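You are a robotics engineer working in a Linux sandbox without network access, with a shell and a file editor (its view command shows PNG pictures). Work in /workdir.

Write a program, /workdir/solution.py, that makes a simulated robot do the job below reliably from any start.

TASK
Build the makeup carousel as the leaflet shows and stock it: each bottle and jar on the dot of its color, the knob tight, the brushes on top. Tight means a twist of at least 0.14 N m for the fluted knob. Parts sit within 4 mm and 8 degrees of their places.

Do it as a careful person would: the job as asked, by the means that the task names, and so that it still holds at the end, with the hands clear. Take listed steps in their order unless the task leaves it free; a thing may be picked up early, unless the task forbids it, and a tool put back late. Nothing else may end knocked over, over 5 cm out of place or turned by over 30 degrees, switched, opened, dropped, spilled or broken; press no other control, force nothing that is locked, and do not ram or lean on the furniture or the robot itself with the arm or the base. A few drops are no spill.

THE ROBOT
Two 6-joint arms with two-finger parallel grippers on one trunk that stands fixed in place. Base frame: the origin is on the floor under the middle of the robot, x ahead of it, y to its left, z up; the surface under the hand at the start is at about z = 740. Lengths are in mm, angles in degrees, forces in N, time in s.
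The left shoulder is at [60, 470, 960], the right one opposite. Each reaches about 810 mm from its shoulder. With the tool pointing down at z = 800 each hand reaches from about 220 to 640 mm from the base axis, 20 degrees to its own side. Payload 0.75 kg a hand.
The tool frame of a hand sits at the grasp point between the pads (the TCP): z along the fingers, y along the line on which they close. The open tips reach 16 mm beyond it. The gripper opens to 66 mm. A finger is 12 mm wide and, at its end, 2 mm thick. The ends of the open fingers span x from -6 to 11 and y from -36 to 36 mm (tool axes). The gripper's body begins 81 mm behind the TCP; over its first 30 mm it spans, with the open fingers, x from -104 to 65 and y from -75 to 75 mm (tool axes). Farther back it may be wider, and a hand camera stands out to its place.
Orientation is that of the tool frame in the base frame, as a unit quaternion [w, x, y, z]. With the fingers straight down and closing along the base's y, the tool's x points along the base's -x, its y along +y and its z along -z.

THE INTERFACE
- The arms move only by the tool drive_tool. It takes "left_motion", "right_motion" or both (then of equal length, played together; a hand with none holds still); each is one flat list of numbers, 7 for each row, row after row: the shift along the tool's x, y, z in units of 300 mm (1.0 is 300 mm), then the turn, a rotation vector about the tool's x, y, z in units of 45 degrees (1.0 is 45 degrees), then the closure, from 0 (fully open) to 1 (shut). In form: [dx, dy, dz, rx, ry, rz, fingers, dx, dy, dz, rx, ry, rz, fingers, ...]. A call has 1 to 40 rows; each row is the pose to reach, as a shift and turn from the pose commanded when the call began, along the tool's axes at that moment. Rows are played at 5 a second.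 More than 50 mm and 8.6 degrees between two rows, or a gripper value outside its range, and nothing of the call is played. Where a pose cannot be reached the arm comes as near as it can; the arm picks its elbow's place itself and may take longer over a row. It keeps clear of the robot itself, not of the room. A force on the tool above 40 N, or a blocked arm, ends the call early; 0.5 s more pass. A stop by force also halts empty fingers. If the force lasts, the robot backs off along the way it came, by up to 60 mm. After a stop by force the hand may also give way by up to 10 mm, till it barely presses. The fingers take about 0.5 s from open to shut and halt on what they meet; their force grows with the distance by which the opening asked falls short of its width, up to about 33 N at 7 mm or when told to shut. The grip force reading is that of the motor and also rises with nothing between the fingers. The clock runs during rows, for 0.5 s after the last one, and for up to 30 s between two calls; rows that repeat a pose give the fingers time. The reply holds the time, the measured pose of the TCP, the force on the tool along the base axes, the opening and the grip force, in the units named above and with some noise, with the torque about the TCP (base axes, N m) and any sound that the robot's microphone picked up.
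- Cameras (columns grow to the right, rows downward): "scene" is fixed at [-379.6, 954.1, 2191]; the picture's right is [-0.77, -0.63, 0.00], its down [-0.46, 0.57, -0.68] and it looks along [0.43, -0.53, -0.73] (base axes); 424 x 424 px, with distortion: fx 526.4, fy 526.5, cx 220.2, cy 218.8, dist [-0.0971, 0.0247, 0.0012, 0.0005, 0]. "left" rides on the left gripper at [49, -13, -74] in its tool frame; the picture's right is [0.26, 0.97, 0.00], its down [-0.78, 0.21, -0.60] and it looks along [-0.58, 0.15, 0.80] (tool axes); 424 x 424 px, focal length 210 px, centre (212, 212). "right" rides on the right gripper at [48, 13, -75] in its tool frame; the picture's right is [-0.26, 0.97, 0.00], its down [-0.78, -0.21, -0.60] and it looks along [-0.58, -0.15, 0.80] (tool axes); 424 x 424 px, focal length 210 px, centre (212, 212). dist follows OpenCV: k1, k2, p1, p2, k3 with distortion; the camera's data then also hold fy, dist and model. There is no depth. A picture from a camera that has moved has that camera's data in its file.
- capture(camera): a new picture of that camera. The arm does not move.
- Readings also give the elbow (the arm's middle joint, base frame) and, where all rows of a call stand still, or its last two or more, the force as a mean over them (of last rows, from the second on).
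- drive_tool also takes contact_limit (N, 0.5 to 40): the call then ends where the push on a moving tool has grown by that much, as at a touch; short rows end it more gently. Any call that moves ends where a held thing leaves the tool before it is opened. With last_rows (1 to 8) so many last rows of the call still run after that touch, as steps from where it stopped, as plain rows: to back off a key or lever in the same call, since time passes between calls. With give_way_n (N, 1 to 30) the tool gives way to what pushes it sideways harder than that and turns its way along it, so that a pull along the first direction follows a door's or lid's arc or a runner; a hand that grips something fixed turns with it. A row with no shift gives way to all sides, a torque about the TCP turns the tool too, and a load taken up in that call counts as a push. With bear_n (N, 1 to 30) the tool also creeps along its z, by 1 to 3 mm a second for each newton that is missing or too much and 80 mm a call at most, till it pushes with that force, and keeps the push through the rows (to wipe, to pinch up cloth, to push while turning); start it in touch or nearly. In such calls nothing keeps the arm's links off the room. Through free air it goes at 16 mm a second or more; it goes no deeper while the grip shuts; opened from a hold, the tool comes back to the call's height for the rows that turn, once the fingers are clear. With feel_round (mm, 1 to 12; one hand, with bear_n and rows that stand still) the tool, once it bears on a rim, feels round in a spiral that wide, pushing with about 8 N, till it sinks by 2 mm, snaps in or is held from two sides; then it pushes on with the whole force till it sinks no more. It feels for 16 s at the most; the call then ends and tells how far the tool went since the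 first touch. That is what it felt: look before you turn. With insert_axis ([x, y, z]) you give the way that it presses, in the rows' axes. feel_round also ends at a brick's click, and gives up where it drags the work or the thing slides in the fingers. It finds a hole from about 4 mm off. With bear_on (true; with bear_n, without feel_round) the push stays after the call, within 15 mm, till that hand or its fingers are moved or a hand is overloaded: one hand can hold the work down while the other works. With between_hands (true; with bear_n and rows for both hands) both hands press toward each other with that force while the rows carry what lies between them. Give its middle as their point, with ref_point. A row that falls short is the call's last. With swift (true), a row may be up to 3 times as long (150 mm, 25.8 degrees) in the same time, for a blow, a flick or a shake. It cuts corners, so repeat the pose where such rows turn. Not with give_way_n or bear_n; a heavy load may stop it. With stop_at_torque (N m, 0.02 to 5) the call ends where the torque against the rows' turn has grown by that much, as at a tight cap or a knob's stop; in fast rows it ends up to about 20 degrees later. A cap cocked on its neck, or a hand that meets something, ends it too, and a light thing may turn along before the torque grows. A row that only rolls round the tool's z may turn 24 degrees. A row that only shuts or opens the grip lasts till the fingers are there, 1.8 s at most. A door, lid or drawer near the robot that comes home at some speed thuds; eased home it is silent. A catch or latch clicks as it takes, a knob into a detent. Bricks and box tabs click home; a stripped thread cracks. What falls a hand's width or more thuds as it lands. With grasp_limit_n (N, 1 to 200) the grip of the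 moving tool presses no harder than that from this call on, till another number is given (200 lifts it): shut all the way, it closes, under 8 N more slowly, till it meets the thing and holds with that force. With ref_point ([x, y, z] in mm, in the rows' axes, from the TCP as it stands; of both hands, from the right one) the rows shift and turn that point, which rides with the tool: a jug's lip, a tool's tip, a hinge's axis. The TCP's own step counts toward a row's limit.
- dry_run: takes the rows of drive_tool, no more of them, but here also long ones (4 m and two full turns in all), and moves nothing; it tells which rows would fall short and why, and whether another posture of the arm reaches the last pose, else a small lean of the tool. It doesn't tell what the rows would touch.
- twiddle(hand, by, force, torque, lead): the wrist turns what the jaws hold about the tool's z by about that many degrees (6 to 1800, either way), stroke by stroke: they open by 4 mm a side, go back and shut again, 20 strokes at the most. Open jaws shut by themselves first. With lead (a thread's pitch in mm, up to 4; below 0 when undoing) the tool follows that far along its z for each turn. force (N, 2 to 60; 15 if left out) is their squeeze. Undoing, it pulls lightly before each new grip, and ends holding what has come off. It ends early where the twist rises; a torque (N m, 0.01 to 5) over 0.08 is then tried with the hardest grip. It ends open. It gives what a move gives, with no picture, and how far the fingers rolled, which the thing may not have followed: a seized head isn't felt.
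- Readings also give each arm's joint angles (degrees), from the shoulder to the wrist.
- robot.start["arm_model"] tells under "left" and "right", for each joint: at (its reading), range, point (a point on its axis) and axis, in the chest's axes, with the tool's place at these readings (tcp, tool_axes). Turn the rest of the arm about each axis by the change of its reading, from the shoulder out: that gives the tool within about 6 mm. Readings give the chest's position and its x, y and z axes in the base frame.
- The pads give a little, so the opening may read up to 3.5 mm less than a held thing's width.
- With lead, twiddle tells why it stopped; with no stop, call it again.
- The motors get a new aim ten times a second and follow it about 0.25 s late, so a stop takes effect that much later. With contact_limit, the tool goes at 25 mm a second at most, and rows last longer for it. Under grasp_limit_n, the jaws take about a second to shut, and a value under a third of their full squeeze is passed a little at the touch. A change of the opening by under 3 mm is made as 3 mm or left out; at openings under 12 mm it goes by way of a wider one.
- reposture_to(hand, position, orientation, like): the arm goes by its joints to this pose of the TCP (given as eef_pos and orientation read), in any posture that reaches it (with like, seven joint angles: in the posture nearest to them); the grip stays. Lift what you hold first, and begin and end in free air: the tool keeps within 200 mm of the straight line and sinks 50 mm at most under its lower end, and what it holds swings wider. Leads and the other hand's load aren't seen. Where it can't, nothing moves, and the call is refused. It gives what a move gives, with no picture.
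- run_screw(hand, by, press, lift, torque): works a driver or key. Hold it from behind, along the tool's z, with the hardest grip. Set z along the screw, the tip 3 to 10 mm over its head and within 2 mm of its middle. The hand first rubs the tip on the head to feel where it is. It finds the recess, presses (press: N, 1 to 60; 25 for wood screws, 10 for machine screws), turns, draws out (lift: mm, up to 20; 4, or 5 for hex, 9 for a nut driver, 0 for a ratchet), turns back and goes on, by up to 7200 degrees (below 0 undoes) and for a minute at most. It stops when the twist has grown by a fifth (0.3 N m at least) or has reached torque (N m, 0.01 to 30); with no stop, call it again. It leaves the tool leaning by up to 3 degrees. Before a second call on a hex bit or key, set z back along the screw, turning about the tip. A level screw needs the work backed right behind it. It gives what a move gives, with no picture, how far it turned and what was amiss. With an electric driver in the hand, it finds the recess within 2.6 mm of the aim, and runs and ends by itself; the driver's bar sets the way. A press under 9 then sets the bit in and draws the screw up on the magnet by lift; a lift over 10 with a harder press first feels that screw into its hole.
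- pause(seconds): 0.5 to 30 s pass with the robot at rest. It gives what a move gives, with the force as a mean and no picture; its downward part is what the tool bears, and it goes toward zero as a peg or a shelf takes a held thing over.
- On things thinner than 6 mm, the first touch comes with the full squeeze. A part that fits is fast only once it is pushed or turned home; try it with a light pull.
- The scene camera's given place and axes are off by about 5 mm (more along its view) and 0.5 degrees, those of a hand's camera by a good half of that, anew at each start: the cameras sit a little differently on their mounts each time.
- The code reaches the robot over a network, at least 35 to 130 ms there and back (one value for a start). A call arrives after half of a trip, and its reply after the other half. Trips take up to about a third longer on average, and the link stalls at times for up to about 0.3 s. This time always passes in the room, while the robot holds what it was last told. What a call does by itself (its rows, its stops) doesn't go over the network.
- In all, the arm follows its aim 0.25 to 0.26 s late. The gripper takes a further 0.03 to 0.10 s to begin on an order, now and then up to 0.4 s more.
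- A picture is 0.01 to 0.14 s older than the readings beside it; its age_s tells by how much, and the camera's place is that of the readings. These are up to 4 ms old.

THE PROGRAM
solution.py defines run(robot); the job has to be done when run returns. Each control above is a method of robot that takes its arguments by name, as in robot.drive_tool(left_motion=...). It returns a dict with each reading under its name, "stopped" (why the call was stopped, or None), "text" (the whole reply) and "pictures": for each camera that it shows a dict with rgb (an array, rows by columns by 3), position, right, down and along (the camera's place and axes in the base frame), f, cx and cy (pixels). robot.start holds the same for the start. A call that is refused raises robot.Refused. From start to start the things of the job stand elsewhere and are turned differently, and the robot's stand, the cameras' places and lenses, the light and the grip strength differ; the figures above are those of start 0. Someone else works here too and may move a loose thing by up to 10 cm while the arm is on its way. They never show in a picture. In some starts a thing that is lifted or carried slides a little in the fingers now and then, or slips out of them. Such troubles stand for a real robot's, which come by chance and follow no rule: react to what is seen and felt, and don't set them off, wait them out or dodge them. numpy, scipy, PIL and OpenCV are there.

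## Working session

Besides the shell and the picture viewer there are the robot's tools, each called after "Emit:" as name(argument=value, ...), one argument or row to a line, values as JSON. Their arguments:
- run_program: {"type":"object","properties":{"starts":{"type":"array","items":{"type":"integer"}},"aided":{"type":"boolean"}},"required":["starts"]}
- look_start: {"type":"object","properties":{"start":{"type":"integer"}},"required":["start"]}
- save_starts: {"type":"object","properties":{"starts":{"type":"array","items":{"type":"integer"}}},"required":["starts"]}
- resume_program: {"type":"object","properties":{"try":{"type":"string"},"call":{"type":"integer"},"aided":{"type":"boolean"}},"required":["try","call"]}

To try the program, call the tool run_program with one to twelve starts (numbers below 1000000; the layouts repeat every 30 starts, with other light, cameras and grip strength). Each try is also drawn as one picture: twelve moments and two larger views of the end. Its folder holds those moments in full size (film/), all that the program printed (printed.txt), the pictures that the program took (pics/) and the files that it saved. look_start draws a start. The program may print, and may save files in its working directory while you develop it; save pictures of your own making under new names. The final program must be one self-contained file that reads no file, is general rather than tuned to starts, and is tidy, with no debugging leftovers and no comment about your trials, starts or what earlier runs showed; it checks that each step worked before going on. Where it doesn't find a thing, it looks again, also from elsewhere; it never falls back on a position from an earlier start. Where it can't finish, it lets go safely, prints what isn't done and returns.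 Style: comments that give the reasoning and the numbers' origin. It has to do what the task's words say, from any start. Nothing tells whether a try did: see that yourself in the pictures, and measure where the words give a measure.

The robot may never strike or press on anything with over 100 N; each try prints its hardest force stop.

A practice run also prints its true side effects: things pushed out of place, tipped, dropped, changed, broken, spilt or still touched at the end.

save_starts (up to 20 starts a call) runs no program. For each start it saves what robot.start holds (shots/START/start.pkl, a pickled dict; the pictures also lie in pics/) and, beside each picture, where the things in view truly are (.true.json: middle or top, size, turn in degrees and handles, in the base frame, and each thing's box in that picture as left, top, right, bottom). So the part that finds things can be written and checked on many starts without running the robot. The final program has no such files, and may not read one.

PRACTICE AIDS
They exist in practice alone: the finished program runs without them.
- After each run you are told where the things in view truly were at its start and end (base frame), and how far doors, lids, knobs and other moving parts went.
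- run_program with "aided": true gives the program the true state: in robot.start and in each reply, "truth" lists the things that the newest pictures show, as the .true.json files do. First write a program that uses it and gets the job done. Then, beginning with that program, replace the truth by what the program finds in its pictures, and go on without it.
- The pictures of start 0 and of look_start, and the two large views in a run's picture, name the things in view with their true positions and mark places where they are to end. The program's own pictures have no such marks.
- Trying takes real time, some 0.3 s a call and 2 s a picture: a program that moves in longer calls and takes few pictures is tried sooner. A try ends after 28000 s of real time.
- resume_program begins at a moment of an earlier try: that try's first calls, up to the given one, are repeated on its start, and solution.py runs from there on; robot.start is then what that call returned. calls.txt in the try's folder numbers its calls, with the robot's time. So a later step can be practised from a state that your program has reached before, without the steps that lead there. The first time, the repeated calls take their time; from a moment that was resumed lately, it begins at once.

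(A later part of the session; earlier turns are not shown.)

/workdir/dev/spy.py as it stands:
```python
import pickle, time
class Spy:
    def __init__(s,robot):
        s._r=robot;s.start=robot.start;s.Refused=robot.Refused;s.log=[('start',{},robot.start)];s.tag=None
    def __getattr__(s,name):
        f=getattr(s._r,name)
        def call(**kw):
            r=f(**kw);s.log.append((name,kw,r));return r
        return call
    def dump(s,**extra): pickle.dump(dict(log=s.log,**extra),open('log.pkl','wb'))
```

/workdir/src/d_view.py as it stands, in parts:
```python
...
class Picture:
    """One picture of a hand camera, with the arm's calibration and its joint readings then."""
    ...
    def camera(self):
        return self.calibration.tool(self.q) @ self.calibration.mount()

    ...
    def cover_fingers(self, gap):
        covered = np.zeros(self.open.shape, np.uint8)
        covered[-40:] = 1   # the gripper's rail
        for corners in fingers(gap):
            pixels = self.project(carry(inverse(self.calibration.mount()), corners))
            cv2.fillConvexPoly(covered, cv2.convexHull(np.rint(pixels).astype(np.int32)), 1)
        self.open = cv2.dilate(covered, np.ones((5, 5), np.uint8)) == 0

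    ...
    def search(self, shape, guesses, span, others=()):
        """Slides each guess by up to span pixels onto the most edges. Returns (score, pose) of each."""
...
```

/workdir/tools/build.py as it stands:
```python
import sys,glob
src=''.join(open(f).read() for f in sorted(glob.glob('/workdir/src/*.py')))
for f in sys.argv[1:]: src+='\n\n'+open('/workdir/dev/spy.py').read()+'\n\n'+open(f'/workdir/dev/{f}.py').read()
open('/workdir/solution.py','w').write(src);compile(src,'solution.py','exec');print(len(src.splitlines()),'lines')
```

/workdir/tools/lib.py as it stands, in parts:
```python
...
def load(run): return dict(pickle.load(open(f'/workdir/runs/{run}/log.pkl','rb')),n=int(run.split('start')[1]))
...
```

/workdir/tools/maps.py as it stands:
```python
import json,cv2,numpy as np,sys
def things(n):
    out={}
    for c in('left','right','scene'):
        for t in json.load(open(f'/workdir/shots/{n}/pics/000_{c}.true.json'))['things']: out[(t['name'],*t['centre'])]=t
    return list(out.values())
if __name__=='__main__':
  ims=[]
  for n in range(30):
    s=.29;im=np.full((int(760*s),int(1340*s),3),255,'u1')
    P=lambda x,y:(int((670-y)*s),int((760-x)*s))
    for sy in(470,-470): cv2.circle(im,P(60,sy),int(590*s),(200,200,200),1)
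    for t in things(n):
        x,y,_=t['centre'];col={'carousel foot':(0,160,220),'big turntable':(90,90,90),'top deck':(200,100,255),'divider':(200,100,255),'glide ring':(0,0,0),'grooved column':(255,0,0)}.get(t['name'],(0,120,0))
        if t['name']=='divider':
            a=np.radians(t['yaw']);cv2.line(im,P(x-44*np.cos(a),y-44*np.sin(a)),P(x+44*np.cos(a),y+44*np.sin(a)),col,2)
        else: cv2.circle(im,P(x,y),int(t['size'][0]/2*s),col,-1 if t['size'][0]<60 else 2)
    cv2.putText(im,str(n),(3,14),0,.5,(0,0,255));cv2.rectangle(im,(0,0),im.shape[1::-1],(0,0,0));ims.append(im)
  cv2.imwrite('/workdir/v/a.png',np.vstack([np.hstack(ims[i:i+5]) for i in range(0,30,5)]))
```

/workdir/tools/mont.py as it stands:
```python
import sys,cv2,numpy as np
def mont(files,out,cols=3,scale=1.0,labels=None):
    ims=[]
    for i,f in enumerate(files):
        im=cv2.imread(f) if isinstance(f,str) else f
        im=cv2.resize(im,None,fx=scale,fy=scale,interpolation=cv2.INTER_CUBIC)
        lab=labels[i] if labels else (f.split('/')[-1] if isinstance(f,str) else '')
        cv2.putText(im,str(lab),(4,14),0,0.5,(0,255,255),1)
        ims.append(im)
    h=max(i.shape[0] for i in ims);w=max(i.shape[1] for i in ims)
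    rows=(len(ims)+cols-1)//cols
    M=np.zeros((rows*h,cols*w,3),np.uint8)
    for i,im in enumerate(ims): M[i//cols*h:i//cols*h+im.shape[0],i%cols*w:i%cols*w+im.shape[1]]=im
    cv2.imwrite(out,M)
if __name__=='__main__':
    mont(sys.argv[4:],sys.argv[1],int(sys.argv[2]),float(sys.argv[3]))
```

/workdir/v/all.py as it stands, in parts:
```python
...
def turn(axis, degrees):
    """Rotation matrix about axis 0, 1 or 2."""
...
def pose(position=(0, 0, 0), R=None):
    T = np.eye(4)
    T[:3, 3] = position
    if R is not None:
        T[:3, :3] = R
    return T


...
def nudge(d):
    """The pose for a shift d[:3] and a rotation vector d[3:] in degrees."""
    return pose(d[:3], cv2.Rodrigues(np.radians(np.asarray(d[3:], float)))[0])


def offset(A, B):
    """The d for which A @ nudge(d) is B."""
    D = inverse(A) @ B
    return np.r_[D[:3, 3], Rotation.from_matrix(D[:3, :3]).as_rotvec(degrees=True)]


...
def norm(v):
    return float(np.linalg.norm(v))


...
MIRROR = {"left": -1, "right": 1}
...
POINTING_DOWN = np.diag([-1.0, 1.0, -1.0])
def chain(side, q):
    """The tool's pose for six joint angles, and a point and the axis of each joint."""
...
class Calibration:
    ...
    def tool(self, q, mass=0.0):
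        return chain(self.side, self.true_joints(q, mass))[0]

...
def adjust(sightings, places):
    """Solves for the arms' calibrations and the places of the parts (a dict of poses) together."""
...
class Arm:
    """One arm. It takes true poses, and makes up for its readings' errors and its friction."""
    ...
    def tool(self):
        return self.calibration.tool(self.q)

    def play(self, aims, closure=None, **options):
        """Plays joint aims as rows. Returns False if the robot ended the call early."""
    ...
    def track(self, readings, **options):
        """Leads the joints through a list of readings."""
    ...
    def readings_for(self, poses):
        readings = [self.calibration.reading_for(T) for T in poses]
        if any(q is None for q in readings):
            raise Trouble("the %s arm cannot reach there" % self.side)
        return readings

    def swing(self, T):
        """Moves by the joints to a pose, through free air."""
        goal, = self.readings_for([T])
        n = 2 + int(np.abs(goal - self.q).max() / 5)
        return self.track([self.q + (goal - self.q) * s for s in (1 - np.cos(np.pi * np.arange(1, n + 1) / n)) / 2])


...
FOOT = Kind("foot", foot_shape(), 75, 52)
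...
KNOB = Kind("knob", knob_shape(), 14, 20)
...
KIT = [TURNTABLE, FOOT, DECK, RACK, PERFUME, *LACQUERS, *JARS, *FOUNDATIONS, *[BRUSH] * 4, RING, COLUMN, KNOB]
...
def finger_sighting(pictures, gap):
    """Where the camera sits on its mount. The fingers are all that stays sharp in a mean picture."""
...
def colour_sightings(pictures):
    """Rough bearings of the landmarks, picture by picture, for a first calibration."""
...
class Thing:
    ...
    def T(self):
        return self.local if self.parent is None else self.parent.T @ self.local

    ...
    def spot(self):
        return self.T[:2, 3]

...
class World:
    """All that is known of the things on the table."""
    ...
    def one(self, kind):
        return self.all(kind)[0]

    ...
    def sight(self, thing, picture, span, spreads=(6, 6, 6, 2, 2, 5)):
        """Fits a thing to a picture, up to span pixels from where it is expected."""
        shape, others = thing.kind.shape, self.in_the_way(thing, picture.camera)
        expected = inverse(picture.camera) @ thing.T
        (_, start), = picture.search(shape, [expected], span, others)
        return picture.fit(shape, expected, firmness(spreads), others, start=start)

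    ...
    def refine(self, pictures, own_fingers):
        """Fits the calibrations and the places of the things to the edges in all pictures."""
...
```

```bash
cd /workdir; cat > dev/e1.py <<'E'
VIEWS=((260,440,1030,15,-10),(420,480,1090,105,-20),(480,500,1090,90,-10),(400,500,1040,-30,0),(360,380,1060,15,-20),(340,260,1030,15,-20),(460,180,1060,-60,-10),(360,60,1000,60,-10),(260,100,1030,30,-10))
def view(side,x,y,z,yaw,tilt):
    s=MIRROR[side];return pose((x,-y*s,z),turn(2,yaw*s)@turn(1,-tilt)@POINTING_DOWN)
def tp(p,yaw,tilt): return pose(p,turn(2,yaw)@turn(1,-tilt)@POINTING_DOWN)
def run(robot):
    np.set_printoptions(linewidth=200,suppress=True,precision=2)
    robot=Spy(robot);arms={s:Arm(robot,s) for s in('left','right')};shots=[]
    park=lambda a:a.swing(view(a.side,300,470,1080,0,0))
    def snap(a):
        r=robot.capture(camera=a.side);shots.append((a.side,a.q,a.gap,r));return Picture(r['pictures'][a.side],a.calibration,a.q)
    for a in arms.values(): park(a)
    P=[];S0=[]
    for a in arms.values():
        ps=[]
        for v in VIEWS:
            a.swing(view(a.side,*v));ps.append(snap(a))
        park(a);S0.append(finger_sighting(ps,a.gap));P+=ps
    adjust(S0,{})
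    for p in P:p.cover_fingers(66)
    S,pl=colour_sightings(P);adjust(S0+S,pl);w=World();print(w.search(KIT,P));w.refine(P,S0)
    for t in w.things: print(t.name,t.spot.round())
    L,R=arms['left'],arms['right'];n0=len(shots)
    def line(a,T,step=20,**o):
        A=a.tool;d=offset(A,T);n=2+int(max(norm(d[:3])/step,norm(d[3:])/5))
        return a.track(a.readings_for([A@nudge(d*k/n) for k in range(1,n+1)]),**o)
    # knob close-ups
    k=w.one(KNOB);x,y=k.spot
    R.swing(tp((x,y,950),0,0))
    for z,yaw,tilt,back in((830,0,0,0),(800,60,0,0),(800,120,0,0),(785,60,0,0),(790,60,25,0),(790,90,25,0)):
        line(R,tp((x,y,z),yaw,tilt));snap(R)
    line(R,tp((x,y,950),60,0))
    # tiny steps
    R.swing(tp((400,-100,950),45,10));line(R,tp((400,-100,900),45,10));steps=[]
    for way,n in((1,14),(-1,28),(1,28)):
        for i in range(n):
            R.play([R.aim+way*np.array([.04,.12,-.08,.08,.06,.05])]*2);steps.append((R.aim.copy(),R.q.copy()))
    # hand from the side
    L.swing(tp((380,130,1000),-90,30));n1=len(shots);hand=[]
    for yaw in(0,60,120,180):
        R.swing(tp((400,-150,960),yaw,0));snap(L);hand.append(R.q.copy())
    park(R);park(L)
    # foot
    f=w.one(FOOT);x,y=f.spot;print('foot',x,y)
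    L.swing(tp((x,y,930),-50,15));line(L,tp((x,y,840),-50,15));p=snap(L);p.cover_fingers(66)
    fit=w.sight(f,p,8);T=p.camera@fit.T;print(fit.match,T[:3,3]);x,y=T[:2,3]
    line(L,tp((x,y,780),-50,15));print(L.tool[:3,3],L.reply['left_force'])
    L.play([L.aim]*2,closure=1);print(L.reply['text']);snap(L)
    line(L,tp((x,y,810),-50,15),8);print(L.tool[:3,3],L.reply['left_force'],L.gap,L.aim-L.q);snap(L)
    line(L,tp((x+20,y+90,810),-50,15),15);print(L.tool[:3,3],L.reply['left_force'],L.gap,L.aim-L.q);snap(L)
    line(L,tp((x+20,y+90,770),-50,15),5,contact_limit=5);print(L.reply['text']);print(L.tool[:3,3],L.aim-L.q)
    L.play([L.aim]*2);print(L.tool[:3,3],L.reply['left_force'],L.aim-L.q)
    L.play([L.aim]*2,closure=0);print(L.tool[:3,3],L.reply['left_force'],L.aim-L.q)
    line(L,tp((x+20,y+90,930),-50,15));snap(L)
    robot.dump(shots=shots,n0=n0,n1=n1,steps=steps,hand=hand,cal={s:a.calibration.values for s,a in arms.items()},things=[(t.name,t.T) for t in w.things])
E
python3 tools/build.py e1; cd tools; python3 -c "
import maps
for t in maps.things(7): print(t['name'],t['centre'])"
```

```text
1161 lines
carousel foot [425.0, 47.0, 766.0]
glide ring [399.0, -121.0, 746.0]
big turntable [465.0, 392.0, 759.0]
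nail lacquer [244.0, -393.0, 777.0]
nail lacquer [373.0, -419.0, 777.0]
balm jar [278.0, -216.0, 760.0]
balm jar [277.0, -53.0, 760.0]
foundation bottle [467.0, -453.0, 781.0]
foundation bottle [572.0, 151.0, 781.0]
perfume bottle [398.0, -243.0, 779.0]
grooved column [254.0, 163.0, 801.0]
divider [468.0, -303.0, 794.0]
divider [467.0, -331.0, 794.0]
divider [465.0, -359.0, 794.0]
divider [464.0, -387.0, 794.0]
top deck [569.0, -159.0, 750.0]
```

Emit:
run_program(
  starts=[7],
  aided=true,
)

```text
start 7: the program ran to its end; ended at 256 s after 161 calls; force stops 0; side effects: none; picture: runs/012_start7/film.png
truly, at the start (base frame, mm): carousel foot middle [425.0, 47.0, 766.0], turned -71.0 degrees; glide ring middle [399.0, -121.0, 746.0], turned -58.0 degrees; big turntable middle [465.0, 392.0, 759.0], turned -164.0 degrees; nail lacquer middle [244.0, -393.0, 777.0], turned 179.0 degrees; nail lacquer middle [373.0, -419.0, 777.0], turned 89.0 degrees; balm jar middle [278.0, -216.0, 760.0], turned -48.0 degrees; balm jar middle [277.0, -53.0, 760.0], turned -126.0 degrees; foundation bottle middle [467.0, -453.0, 781.0], turned -69.0 degrees; foundation bottle middle [572.0, 151.0, 781.0], turned -144.0 degrees; perfume bottle middle [398.0, -243.0, 779.0], turned 176.0 degrees; grooved column middle [254.0, 163.0, 801.0], turned 26.0 degrees; divider middle [468.0, -303.0, 794.0], turned -3.0 degrees; divider middle [467.0, -331.0, 794.0], turned 177.0 degrees; divider middle [465.0, -359.0, 794.0], turned -3.0 degrees; divider middle [464.0, -387.0, 794.0], turned 177.0 degrees; top deck middle [569.0, -159.0, 750.0], turned -7.0 degrees
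truly, at the end (base frame, mm): carousel foot middle [436.0, 141.0, 766.0], turned -73.0 degrees; glide ring middle [399.0, -121.0, 746.0], turned -58.0 degrees; big turntable middle [465.0, 392.0, 759.0], turned -164.0 degrees; nail lacquer middle [244.0, -393.0, 777.0], turned 179.0 degrees; nail lacquer middle [373.0, -419.0, 777.0], turned 89.0 degrees; balm jar middle [278.0, -216.0, 760.0], turned -48.0 degrees; balm jar middle [277.0, -53.0, 760.0], turned -126.0 degrees; foundation bottle middle [467.0, -453.0, 781.0], turned -69.0 degrees; foundation bottle middle [572.0, 151.0, 781.0], turned -144.0 degrees; perfume bottle middle [398.0, -243.0, 779.0], turned 176.0 degrees; grooved column middle [254.0, 163.0, 801.0], turned 26.0 degrees; divider middle [468.0, -303.0, 794.0], turned -3.0 degrees; divider middle [467.0, -331.0, 794.0], turned 177.0 degrees; divider middle [465.0, -359.0, 794.0], turned -3.0 degrees; divider middle [464.0, -387.0, 794.0], turned 177.0 degrees; top deck middle [569.0, -159.0, 750.0], turned -7.0 degrees
92.]
yellow jar [276. -53.]
teal jar [ 278. -216.]
tan foundation [ 466. -454.]
brown foundation [571. 150.]
brush [263.  72.]
brush [265. 290.]
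brush [266. 528.]
brush [389. 199.]
glide ring [ 398. -121.]
column [253. 162.]
knob [ 267. -291.]
foot 424.54280201793904 46.01046724013285
0.950381679389313 [424.42  45.58 741.58]
[423.57  44.61 780.42] [-0.4, 0.1, 3.4]
time: 243.8
left_eef_pos: [423.7, 46.6, 777.4]
left_orientation: [0.121, 0.435, 0.891, -0.046]
left_force: [0.5, -1.8, 6.3]
left_mean force: [-0.26, 0.66, 5.23]
left_torque: [0.15, 0.36, 0.07]
left_finger_gap: 15.4
left_grip_force: 32.5
left_joint angles: [49.6, 44.8, 0.0, 77.5, -1.0, 42.9, -1.9]
left_elbow: [223.9, 277.0, 1131.0]
right_eef_pos: [297.1, -472.9, 1081.4]
right_orientation: [0.009, 0.018, 1.0, -0.008]
right_force: [3.5, 0.1, 0.2]
right_mean force: [2.94, 0.27, 1.56]
right_torque: [0.06, 0.04, 0.01]
right_finger_gap: 65.9
right_grip_force: 0.1
right_joint angles: [0.1, -23.6, 0.0, 109.3, -0.9, 93.3, 2.0]
right_elbow: [-4.9, -470.0, 1259.0]
left joints allow a turn about the tool's z of: [170.0, -170.0]
chest position: [-0.1, 0.1, 960.1]
chest axes: [[1.0, 0.0, 0.0002], [0.0, 1.0, -0.0001], [-0.0002, 0.0001, 1.0]]
[416.08  51.8  781.57] [8.6, -12.0, -23.7] 15.4 [-0.   -4.21 -0.33  0.35 -0.62 -0.21]
[439.46 138.04 797.65] [10.6, -9.7, -12.8] 15.4 [ 0.08 -2.56  0.39  0.28 -0.81 -0.2 ]
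time: 250.9
left_eef_pos: [434.1, 142.1, 781.3]
left_orientation: [0.095, 0.441, 0.891, -0.046]
left_force: [-2.1, 2.0, -4.6]
left_torque: [-0.09, -0.23, -0.07]
left_finger_gap: 15.4
left_grip_force: 32.8
left_joint angles: [40.2, 36.1, 0.0, 93.3, 3.9, 38.9, -15.3]
left_elbow: [232.0, 325.0, 1167.0]
right_eef_pos: [297.4, -473.0, 1081.4]
right_orientation: [0.01, 0.019, 1.0, -0.008]
right_force: [0.1, 0.2, 1.1]
right_torque: [0.04, 0.04, 0.03]
right_finger_gap: 65.9
right_grip_force: 0.0
right_joint angles: [0.0, -23.6, 0.0, 109.4, -0.9, 93.2, 2.0]
right_elbow: [-6.2, -470.1, 1259.0]
left joints allow a turn about the tool's z of: [160.0, -190.0]
chest position: [0.2, 0.0, 960.1]
chest axes: [[1.0, 0.0, -0.0001], [0.0, 1.0, 0.0], [0.0001, 0.0, 1.0]]
stopped in row 3 (left hand): the force on the tool changed by as much as was asked; the commanded pose now lies on the row's line, as far along as the tool got
[434.   142.04 782.08] [0. 0. 0. 0. 0. 0.]
[434.76 141.7  782.12] [1.2, -2.2, -5.6] [-0.01  0.01 -0.06 -0.02  0.34 -0.  ]
[436.13 141.06 782.46] [-0.6, -0.1, -2.8] [ 0.   -0.   -0.01 -0.22  0.69  0.18]
```

```bash
cd /workdir/tools; cat > t9.py <<'E'
from lib import *
L=load('012_start7');S=L['shots']
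ims=[np.asarray(s[3]['pictures'][s[0]]['rgb'])[...,::-1].copy() for s in S[L['n0']:]]
mont(ims[:6]+ims[10:13],'/workdir/v/a.png',3,1.3,labels=list(range(9)))
mont(ims[6:10],'/workdir/v/b.png',2,2,labels=list(range(9)))
A=np.array([a for a,q in L['steps']]);Q=np.array([q for a,q in L['steps']])
for j in range(6): print(j,'dq/da',np.round(np.diff(Q[:,j])/np.abs(np.diff(A[:,j])),1).tolist());print('  lag',np.round((A-Q)[::3,j],2).tolist())
E
python3 t9.py
```

```text
0 dq/da [0.0, 0.2, -0.6, 0.3, 0.4, 1.4, 2.1, -0.4, 0.9, 0.2, 2.3, -0.0, 0.9, -0.0, 0.5, 0.0, 0.0, -1.3, -1.0, -1.5, -0.5, -1.1, 0.0, -0.8, -2.1, -2.9, -0.3, 0.1, 0.1, -3.2, -0.7, 0.3, 0.5, 0.0, -0.2, -6.9, 0.1, -0.2, -0.5, -0.0, -0.3, 0.8, 0.2, 0.8, 0.2, -0.2, 0.3, 0.8, -0.0, -0.0, -0.2, 0.3, 2.6, 0.3, 0.7, 1.4, 2.4, 0.8, 0.8, 2.1, 2.3, 0.1, -0.0, -0.0, 2.4, 0.5, 1.4, 1.7, -0.4]
  lag [-0.11, 0.03, 0.06, 0.08, 0.1, -0.0, -0.07, -0.07, -0.11, -0.02, -0.02, -0.14, 0.02, -0.08, -0.14, -0.06, 0.02, 0.15, 0.14, 0.08, 0.05, 0.08, 0.09, 0.1]
1 dq/da [1.6, 0.1, 1.1, 0.8, 0.0, 0.6, 1.9, 1.2, 1.1, 1.2, 0.7, 0.0, 4.7, 0.1, 0.2, 0.0, 0.0, -0.1, -0.1, -0.1, -0.0, -0.1, -0.4, -0.2, -1.0, -1.2, -0.2, -0.9, -1.0, -1.8, -1.6, -0.0, -2.2, -0.2, -0.4, -1.4, -0.6, -0.1, -1.0, -0.3, -0.2, -0.2, -0.3, -0.2, -0.0, -0.1, -0.1, -0.2, -0.0, -0.2, -0.0, 0.1, 0.1, 0.5, 0.7, 0.3, 0.3, 0.0, 2.6, 0.7, 0.6, 2.9, 0.0, 0.1, 1.1, 2.0, 0.3, 0.6, 2.7]
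  lag [0.05, 0.08, 0.26, 0.12, 0.24, -0.47, -0.83, -1.16, -1.43, -1.49, -1.42, -1.32, -1.45, -1.6, -1.63, -1.21, -0.79, -0.4, -0.13, 0.07, 0.04, -0.03, -0.05, -0.12]
2 dq/da [-0.2, 0.2, 0.5, -0.1, 0.6, 0.4, -0.3, -0.6, 0.0, -0.7, -0.1, 0.2, -6.6, -0.5, -0.4, 0.0, 0.0, -0.1, 1.7, 0.5, -0.1, 4.5, 0.9, -0.0, -0.1, 0.1, 0.2, 3.6, 0.4, 0.7, 2.0, -0.3, 4.5, -0.0, 0.1, 1.3, 1.0, 0.1, 1.5, 0.2, -0.1, -0.4, 0.4, 0.4, -0.5, -0.1, -0.1, -0.2, -0.1, 0.2, -2.9, -0.5, -1.3, -2.0, -0.5, -0.9, 0.0, -0.4, -1.1, -0.2, -0.6, -4.6, -0.7, -0.2, -0.1, -0.1, -0.0, -0.9, -1.4]
  lag [0.64, 0.35, 0.03, -0.14, -0.34, 0.34, 0.59, 0.66, 0.47, 0.69, 0.56, 0.3, 0.43, 0.47, 0.56, 0.3, 0.1, 0.08, 0.14, 0.01, -0.1, 0.13, -0.07, -0.13]
3 dq/da [2.3, -0.2, 1.4, -0.2, 0.0, 2.2, 0.1, -0.2, 5.7, -0.2, 0.2, -0.0, 2.4, 0.0, -0.1, 0.0, 0.0, 0.3, -4.3, 0.2, -0.1, -1.4, 0.0, 0.3, 0.1, -1.4, -0.1, -5.9, -0.3, 0.2, -0.3, -0.8, -6.7, -0.0, -0.0, 1.5, -0.1, -0.0, -6.2, 0.0, -0.1, 0.1, -0.2, 0.3, 0.0, -0.0, 0.4, 5.4, 1.8, 0.0, 0.6, 0.1, 0.1, 1.3, -0.0, 1.3, -0.0, 0.1, 2.2, -0.1, 0.4, 6.8, -0.0, -0.0, -0.4, 0.1, 0.6, 0.3, 7.1]
  lag [0.76, 0.72, 0.8, 0.6, 0.84, 0.58, 0.32, 0.41, 0.26, 0.13, 0.37, 0.75, 0.4, 0.67, 0.58, 0.81, 0.58, 0.63, 0.75, 0.89, 0.95, 0.61, 0.88, 0.47]
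4 dq/da [0.0, 0.0, 1.7, -0.1, -0.3, 1.9, -0.2, 1.8, -0.9, 0.2, 0.1, -1.2, 9.6, 0.6, -0.3, 0.0, 0.0, 0.0, -6.0, -0.6, 0.0, -7.9, -0.6, 1.9, 1.8, 1.4, 0.3, -6.8, 2.1, 0.9, -1.0, 1.2, -7.0, 0.2, -0.1, -4.3, -0.7, 0.2, -3.4, -0.1, 0.2, 0.0, 0.0, 2.1, 1.1, 0.1, -0.1, -3.1, 1.5, -0.1, 10.6, 0.2, -0.3, 1.5, 0.1, 0.4, -0.2, -3.4, 8.4, -0.3, -0.2, 5.0, 0.6, -0.2, -0.8, -1.0, -0.6, 0.6, 1.4]
  lag [-0.31, -0.24, -0.14, -0.01, 0.23, -0.43, -0.61, -0.39, -0.18, -0.57, -0.53, -0.3, -0.23, -0.17, -0.24, -0.25, 0.12, -0.42, -0.33, -0.17, -0.27, -0.41, -0.12, -0.02]
5 dq/da [-3.9, 1.5, 4.6, 2.4, 1.5, -0.7, 0.5, -0.1, 0.6, 1.5, 4.2, 2.0, -0.3, -0.0, 2.5, 0.0, 0.0, -1.8, -6.6, -1.8, -0.1, 0.1, 0.0, -0.3, -1.9, -1.8, -0.1, -3.9, 0.0, 0.1, -0.1, 0.3, 3.5, -0.0, -0.0, -17.6, 0.0, -0.0, 4.1, -0.0, -0.1, 0.1, 1.5, 0.1, 0.0, -0.0, 0.0, -2.4, -1.1, -0.0, 6.9, 2.3, 2.0, -0.2, 0.2, 0.1, 0.6, 1.6, -0.3, -0.1, 10.3, -5.4, -0.0, -0.0, 1.2, 0.1, 10.2, 1.8, -5.9]
  lag [-0.26, -0.22, -0.22, -0.12, -0.36, -0.52, -0.58, -0.3, -0.44, -0.4, -0.37, -0.7, 0.04, -0.32, -0.37, -0.3, -0.03, -0.17, -0.23, -0.11, -0.02, -0.12, -0.03, -0.19]
```

View /workdir/v/a.png

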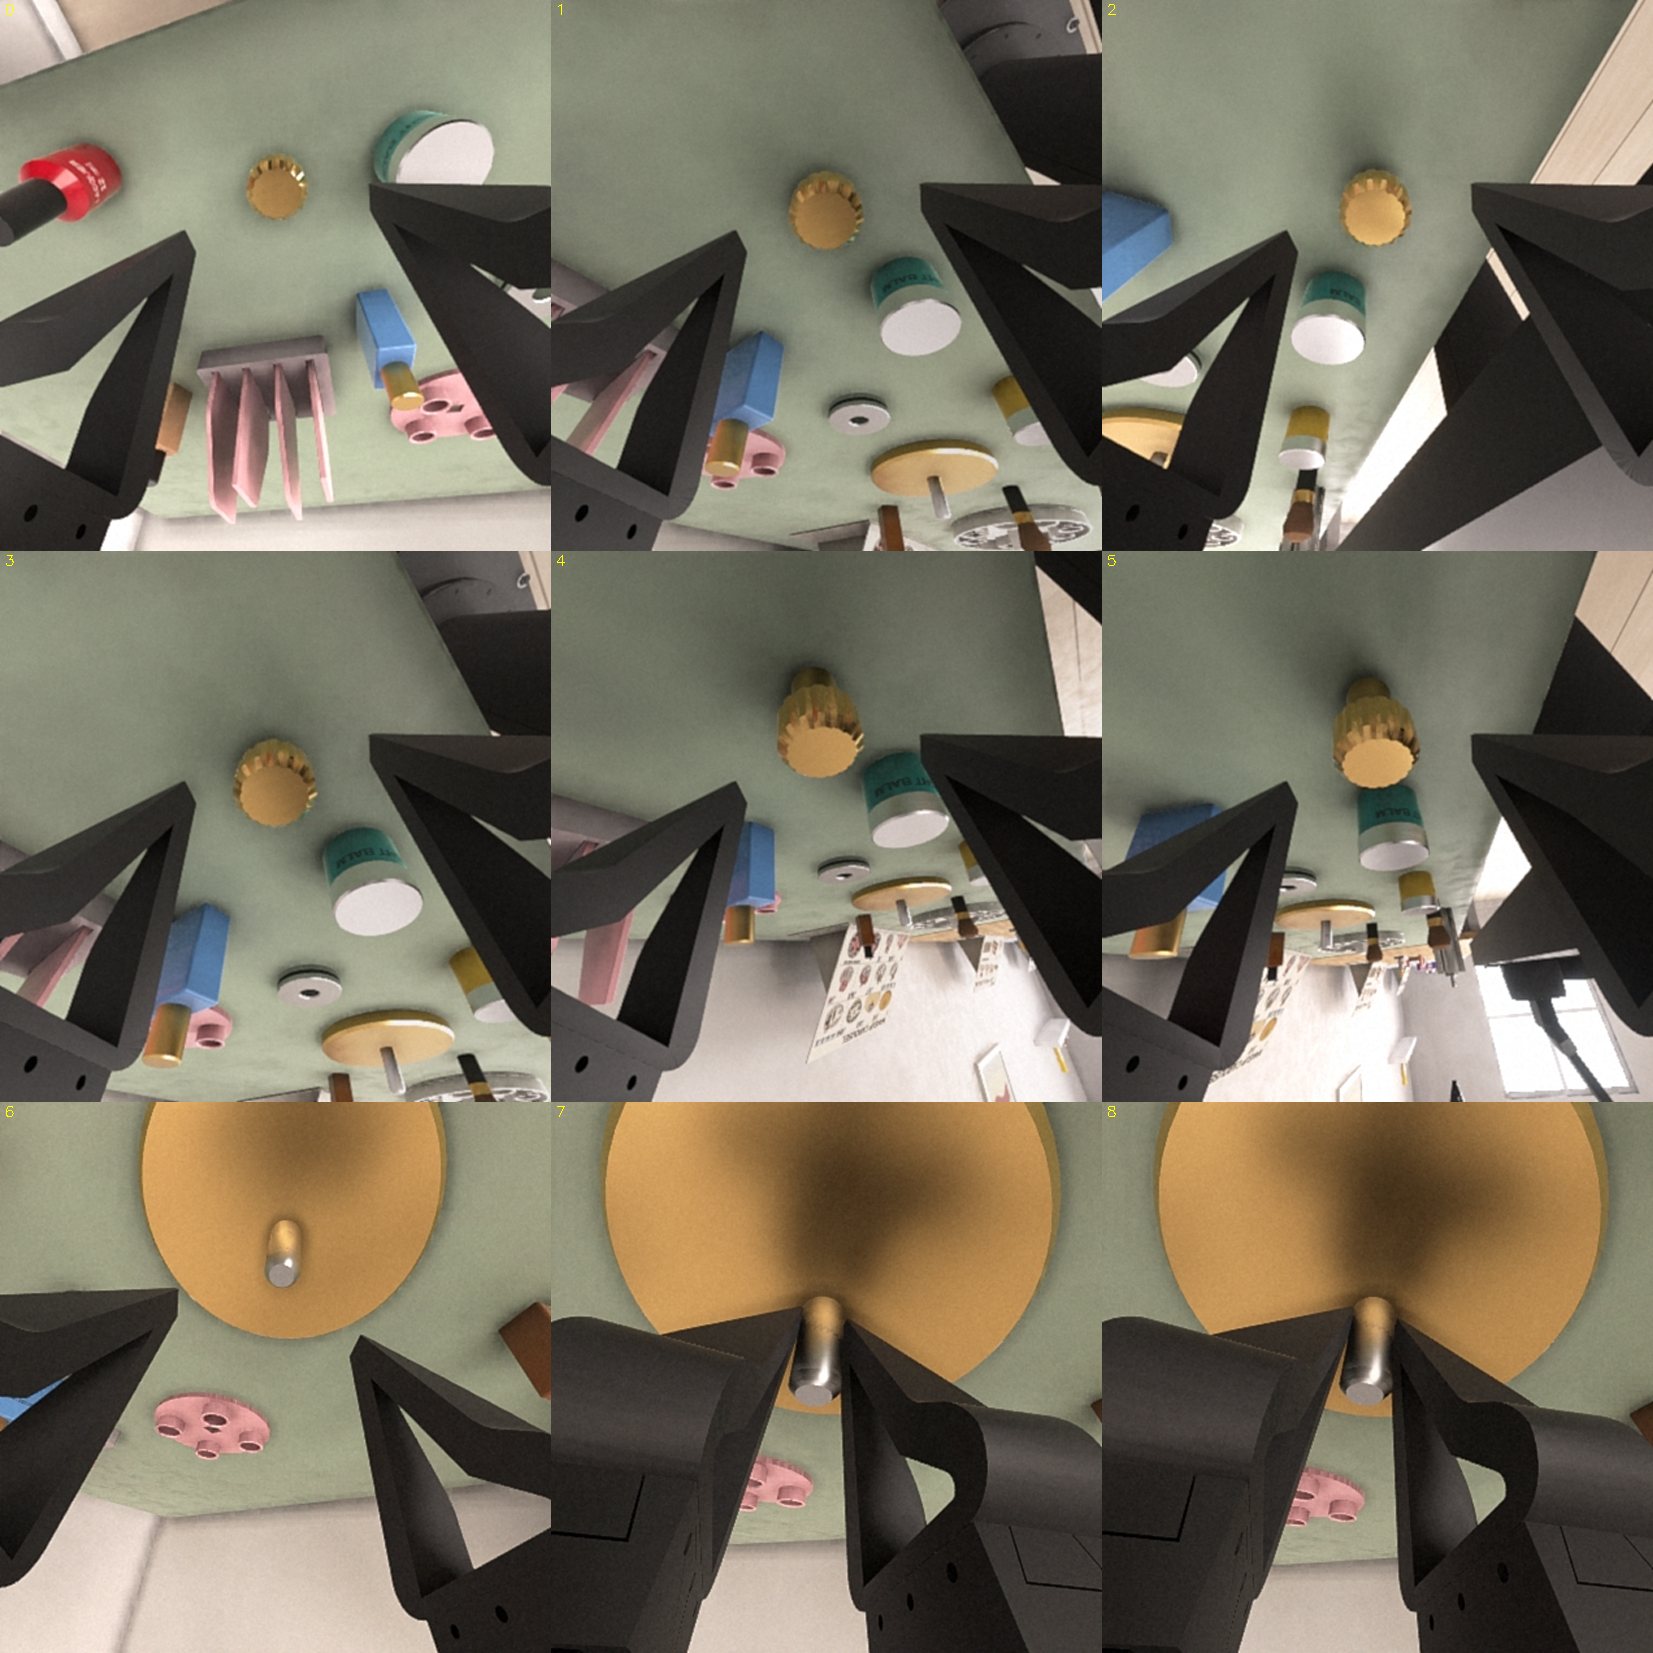

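View /workdir/v/b.png

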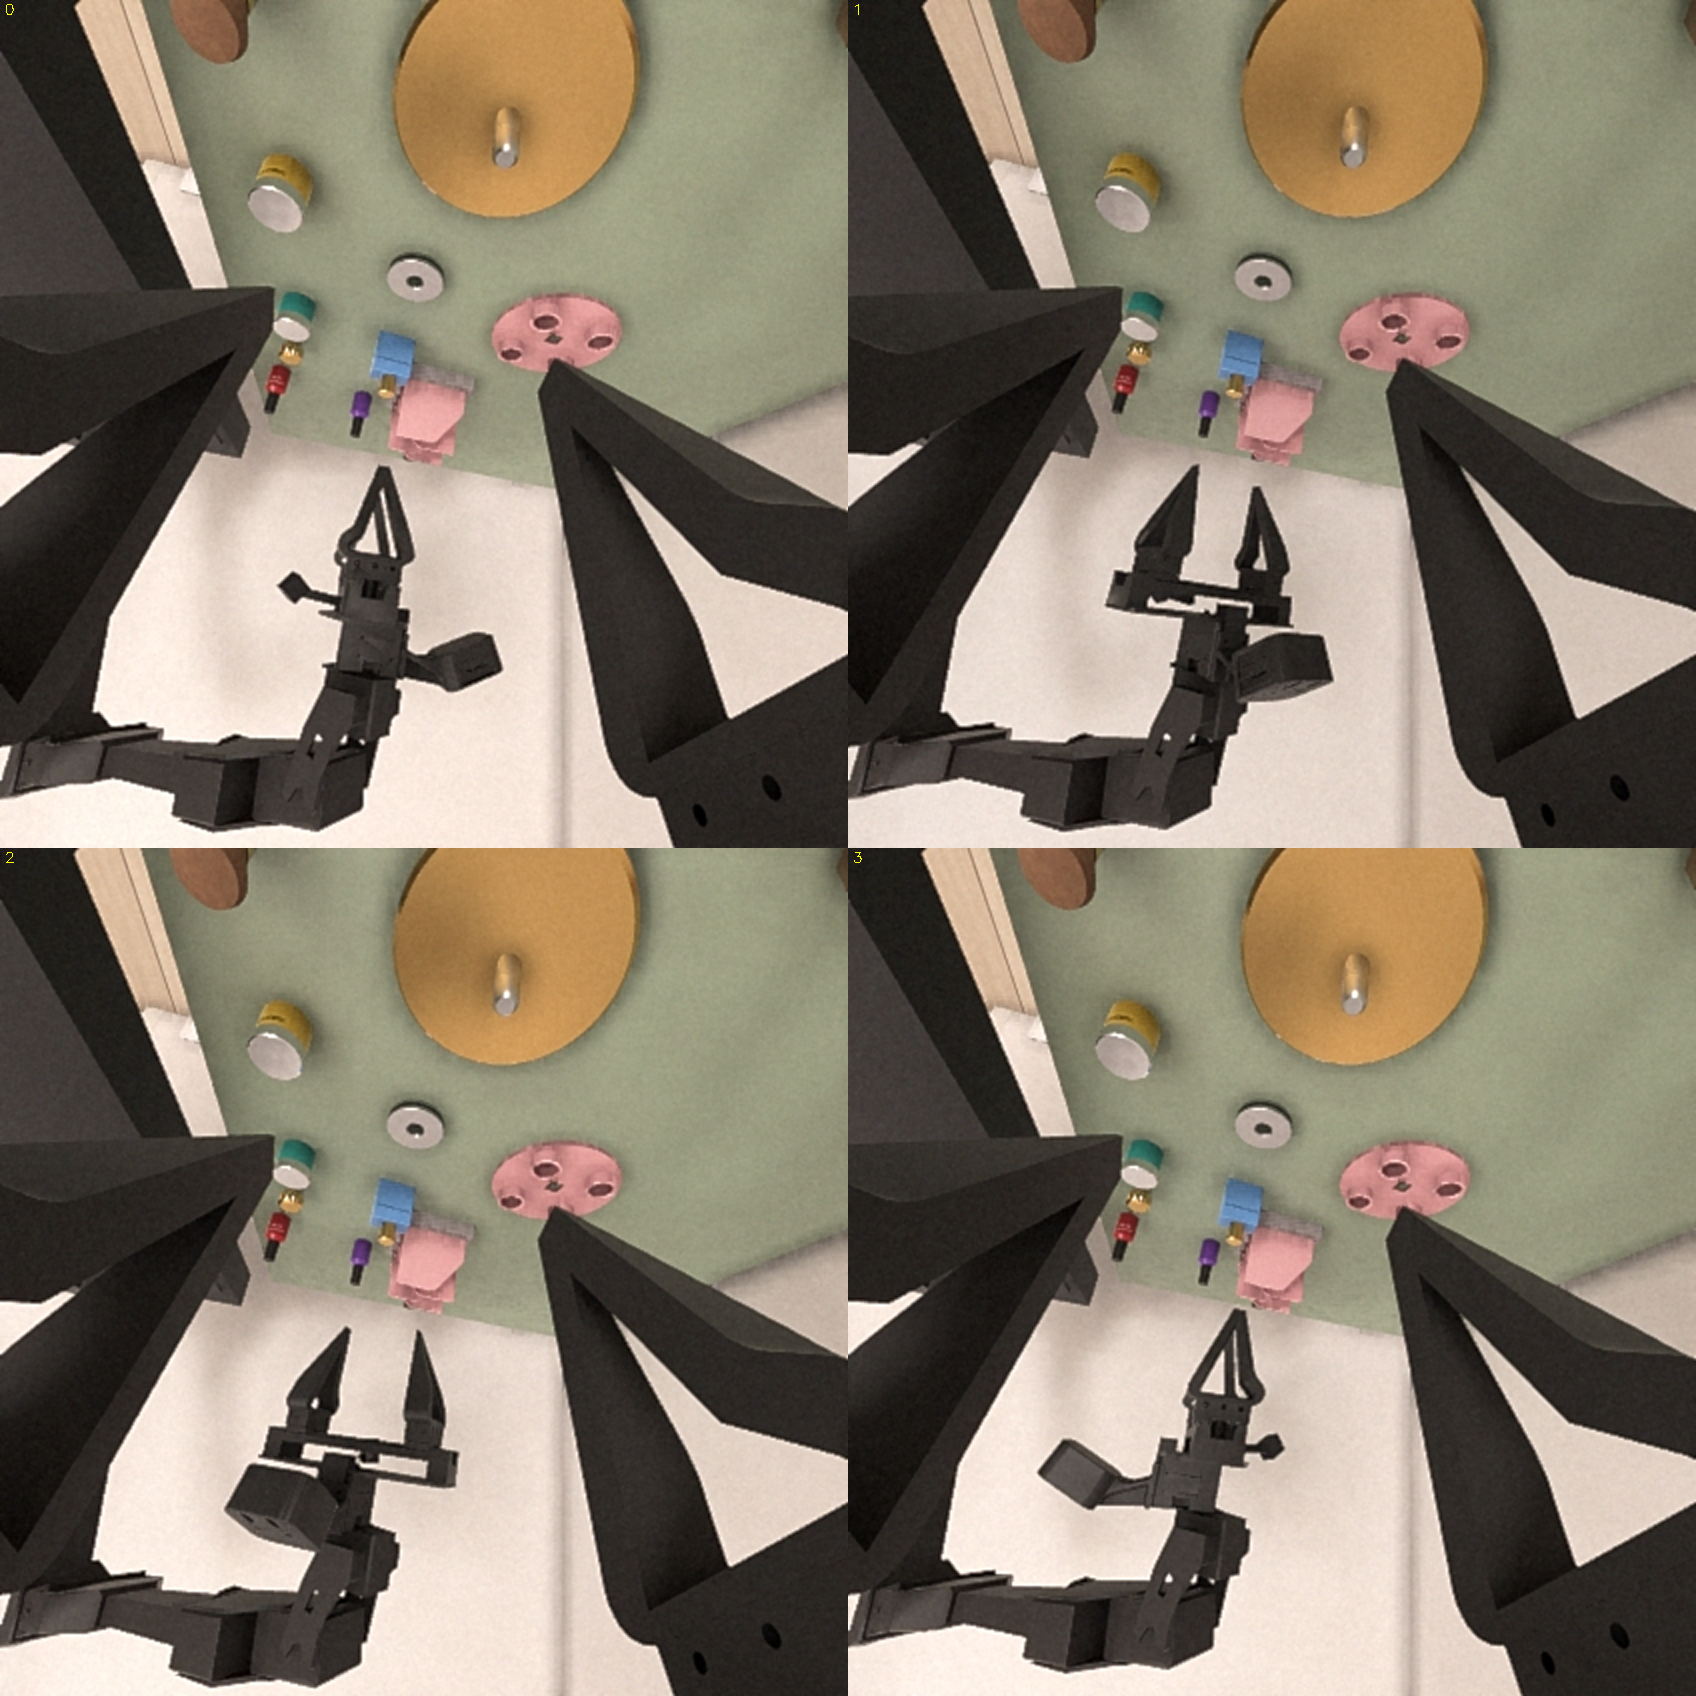

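```bash
cd /workdir; cat > dev/e2.py <<'E'
def tp(p,yaw,tilt): return pose(p,turn(2,yaw)@turn(1,-tilt)@POINTING_DOWN)
def run(robot):
    robot=Spy(robot);R=Arm(robot,'right');out={}
    R.swing(tp((400,-200,1000),45,10));R.swing(tp((400,-200,950),45,10))
    def seq(name,ds,rep=2):
        o=[(R.aim.copy(),R.q.copy())]
        for d in ds:
            R.play([R.aim+d]*rep);o.append((R.aim.copy(),R.q.copy()))
        out[name]=np.array(o)
    seq('still',[np.zeros(6)]*10)
    for j,s in enumerate((.04,.12,.08,.08,.06,.06)):
        e=np.eye(6)[j]*s;seq(j,[e]*16+[-e]*20)
    robot.dump(out=out)
E
python3 tools/build.py e2
```

```text
1120 lines
```

Emit:
run_program(
  starts=[7],
  aided=true,
)

```text
start 7: the program ran to its end; ended at 232 s after 228 calls; force stops 0; side effects: none; picture: runs/013_start7/film.png
truly, at the start (base frame, mm): carousel foot middle [425.0, 47.0, 766.0], turned -71.0 degrees; glide ring middle [399.0, -121.0, 746.0], turned -58.0 degrees; big turntable middle [465.0, 392.0, 759.0], turned -164.0 degrees; nail lacquer middle [244.0, -393.0, 777.0], turned 179.0 degrees; nail lacquer middle [373.0, -419.0, 777.0], turned 89.0 degrees; balm jar middle [278.0, -216.0, 760.0], turned -48.0 degrees; balm jar middle [277.0, -53.0, 760.0], turned -126.0 degrees; foundation bottle middle [467.0, -453.0, 781.0], turned -69.0 degrees; foundation bottle middle [572.0, 151.0, 781.0], turned -144.0 degrees; perfume bottle middle [398.0, -243.0, 779.0], turned 176.0 degrees; grooved column middle [254.0, 163.0, 801.0], turned 26.0 degrees; divider middle [468.0, -303.0, 794.0], turned -3.0 degrees; divider middle [467.0, -331.0, 794.0], turned 177.0 degrees; divider middle [465.0, -359.0, 794.0], turned -3.0 degrees; divider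 middle [464.0, -387.0, 794.0], turned 177.0 degrees; top deck middle [569.0, -159.0, 750.0], turned -7.0 degrees
truly, at the end (base frame, mm): carousel foot middle [425.0, 47.0, 766.0], turned -71.0 degrees; glide ring middle [399.0, -121.0, 746.0], turned -58.0 degrees; big turntable middle [465.0, 392.0, 759.0], turned -164.0 degrees; nail lacquer middle [244.0, -393.0, 777.0], turned 179.0 degrees; nail lacquer middle [373.0, -419.0, 777.0], turned 89.0 degrees; balm jar middle [278.0, -216.0, 760.0], turned -48.0 degrees; balm jar middle [277.0, -53.0, 760.0], turned -126.0 degrees; foundation bottle middle [467.0, -453.0, 781.0], turned -69.0 degrees; foundation bottle middle [572.0, 151.0, 781.0], turned -144.0 degrees; perfume bottle middle [398.0, -243.0, 779.0], turned 176.0 degrees; grooved column middle [254.0, 163.0, 801.0], turned 26.0 degrees; divider middle [468.0, -303.0, 794.0], turned -3.0 degrees; divider middle [467.0, -331.0, 794.0], turned 177.0 degrees; divider middle [465.0, -359.0, 794.0], turned -3.0 degrees; top deck middle [569.0, -159.0, 750.0], turned -7.0 degrees; kabuki brush middle [264.0, 72.0, 775.0], turned 174.0 degrees
```

```bash
cd /workdir/tools; cat > t9.py <<'E'
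from lib import *
L=load('013_start7')
for k,o in L['out'].items():
    Q=o[:,1]-o[0,1];print(k,'range',np.ptp(Q,axis=0),'lag0',o[0,0]-o[0,1])
    if k!='still': print('   ',np.rint(Q[:,k]*100).astype(int).tolist())
print(np.rint((L['out'][0][:,1]-L['out'][0][0,1]).T*100).astype(int))
E
python3 t9.py
```

```text
still range [0.06 0.19 0.13 0.05 0.15 0.03] lag0 [ 0.1   0.29  0.13  0.29 -0.06 -0.09]
0 range [0.44 0.26 0.25 0.31 0.45 0.63] lag0 [ 0.04  0.11  0.01  0.33  0.06 -0.08]
    [0, 3, 3, 7, 10, 10, 11, 15, 23, 24, 24, 42, 43, 44, 43, 43, 43, 44, 44, 44, 44, 44, 44, 43, 43, 38, 38, 34, 34, 34, 34, 33, 33, 33, 27, 17, 16]
1 range [0.35 1.52 0.17 0.33 0.43 0.4 ] lag0 [-0.28 -0.13  0.24  0.59 -0.35 -0.37]
    [0, -1, 1, 0, 25, 26, 26, 56, 57, 59, 60, 119, 127, 128, 129, 136, 143, 147, 147, 150, 148, 147, 146, 146, 146, 148, 145, 143, 142, 140, 136, 130, 96, 87, 85, 81, 78]
2 range [0.07 0.84 1.41 0.19 0.49 0.2 ] lag0 [ 0.03 -1.39  0.28  0.39 -0.25  0.01]
    [0, -9, -8, 10, 12, 34, 34, 35, 39, 41, 44, 64, 104, 104, 104, 121, 128, 130, 132, 132, 111, 108, 102, 104, 103, 101, 97, 91, 90, 74, 71, 62, 51, 45, 4, 3, 1]
3 range [0.21 0.29 0.22 0.77 0.36 0.52] lag0 [ 0.06 -0.57 -0.04  0.41 -0.25 -0.07]
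    [0, 3, 3, 40, 40, 39, 39, 40, 41, 70, 70, 70, 70, 71, 69, 72, 73, 74, 74, 74, 74, 74, 74, 76, 76, 76, 51, 51, 51, 51, 0, 0, -1, -1, 1, 0, 2]
4 range [0.32 0.1  0.2  0.5  1.03 0.35] lag0 [-0.09 -0.35  0.16  0.07 -0.21 -0.25]
    [0, 2, 2, 9, 9, 19, 20, 20, 21, 21, 82, 85, 85, 83, 85, 84, 84, 85, 85, 85, 85, 85, 84, 84, 84, 52, 51, 51, 52, 34, 34, 34, 34, 36, -17, -18, -16]
5 range [0.17 0.1  0.18 0.39 0.24 0.73] lag0 [-0.26 -0.31  0.31  0.57 -0.29 -0.58]
    [0, 0, 0, 0, 0, 0, 0, 0, 39, 39, 39, 39, 39, 39, 39, 37, 39, 39, 39, 38, 52, 52, 50, 52, 52, 52, 52, 14, 14, 14, 14, 1, 1, 1, 1, -17, -21]
[[  0   3   3   7  10  10  11  15  23  24  24  42  43  44  43  43  43  44  44  44  44  44  44  43  43  38  38  34  34  34  34  33  33  33  27  17  16]
 [  0  -2  -1   0   4   4   6   7   6   9  10   9   9  10  10  12  12  12  12  13  13  14  14  14  15  17  17  18  19  19  20  20  20  20  23  23  24]
 [  0   3   2   2  -1  -1  -5  -4  -4  -6  -6  -3  -4  -6  -7 -10 -12 -13 -13 -13 -13 -12 -12 -12 -14 -16 -16 -18 -18 -18 -18 -18 -18 -18 -17 -19 -23]
 [  0   1   2   5   1   1   2   4   2   3   3   3   1   3   2   2   2   3   3   3   3   3   3   4   4   4   4 -26 -26 -26 -26 -26 -26 -26 -26 -25 -26]
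 [  0   2   4   3   4   4  10  10  10  11  11  22  25  42  42  45  45  44  44  44  44  43  43  43  43  44  44  41  41  41  40  40  40  40  38  38  42]
 [  0   1   1  -2   7   7   7   8  18  18  18   9  -2  -1  -1  -1  -1  -1  -1  -1  -1  -1  -1  -8  -8 -22 -22  42  42  42  42  41  41  41  39  30  29]]
```

```bash
cd /workdir/tools; cat > t9.py <<'E'
from lib import *
L=load('013_start7');log=L['log']
O=np.vstack([o[1:] for o in L['out'].values()]);rep=[r for n,k,r in log[-len(O):]]
tau=[]
for (a,q),r in zip(O,rep):
    T,pts,ax=chain('right',q);F=np.array(r['right_mean force']);M=np.array(r['right_torque'])
    tau.append([-(ax[j]@(M+np.cross((T[:3,3]-pts[j])/1000,F))) for j in range(6)])
tau=np.array(tau);lag=O[:,0]-O[:,1]
for j in range(6):
    c=np.polyfit(lag[:,j],tau[:,j],1);print(j,c,'res',np.std(tau[:,j]-np.polyval(c,lag[:,j])).round(3),'tau sd',tau[:,j].std().round(3),'lag sd',lag[:,j].std().round(3))
def plot(series,path,h=150):
    ims=[]
    for S in series:
        im=np.full((h,1400,3),255,'u1');lo=min(s.min() for s in S);hi=max(s.max() for s in S)
        for s,c in zip(S,((255,0,0),(0,0,255),(0,160,0))):
            cv2.polylines(im,[np.c_[np.linspace(0,1399,len(s)),(h-5)-(s-lo)/(hi-lo)*(h-10)].astype('i4')],False,c,1,cv2.LINE_AA)
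        cv2.putText(im,'%.2f..%.2f'%(lo,hi),(2,12),0,.45,(0,0,0));im[-1]=0;ims.append(im)
    cv2.imwrite(path,np.vstack(ims))
S=[[O[:,0,j]-O[0,1,j],O[:,1,j]-O[0,1,j]] for j in range(6)]
S=sum([[S[j],[tau[:,j]]] for j in range(6)],[])
plot(S,'/workdir/v/a.png',110)
print(log[-1][2]['text'][:900])
E
python3 t9.py
```

```text
Traceback (most recent call last):
  File "/workdir/tools/t9.py", line 6, in <module>
    T,pts,ax=chain('right',q);F=np.array(r['right_mean force']);M=np.array(r['right_torque'])
                                         ~^^^^^^^^^^^^^^^^^^^^
KeyError: 'right_mean force'
```

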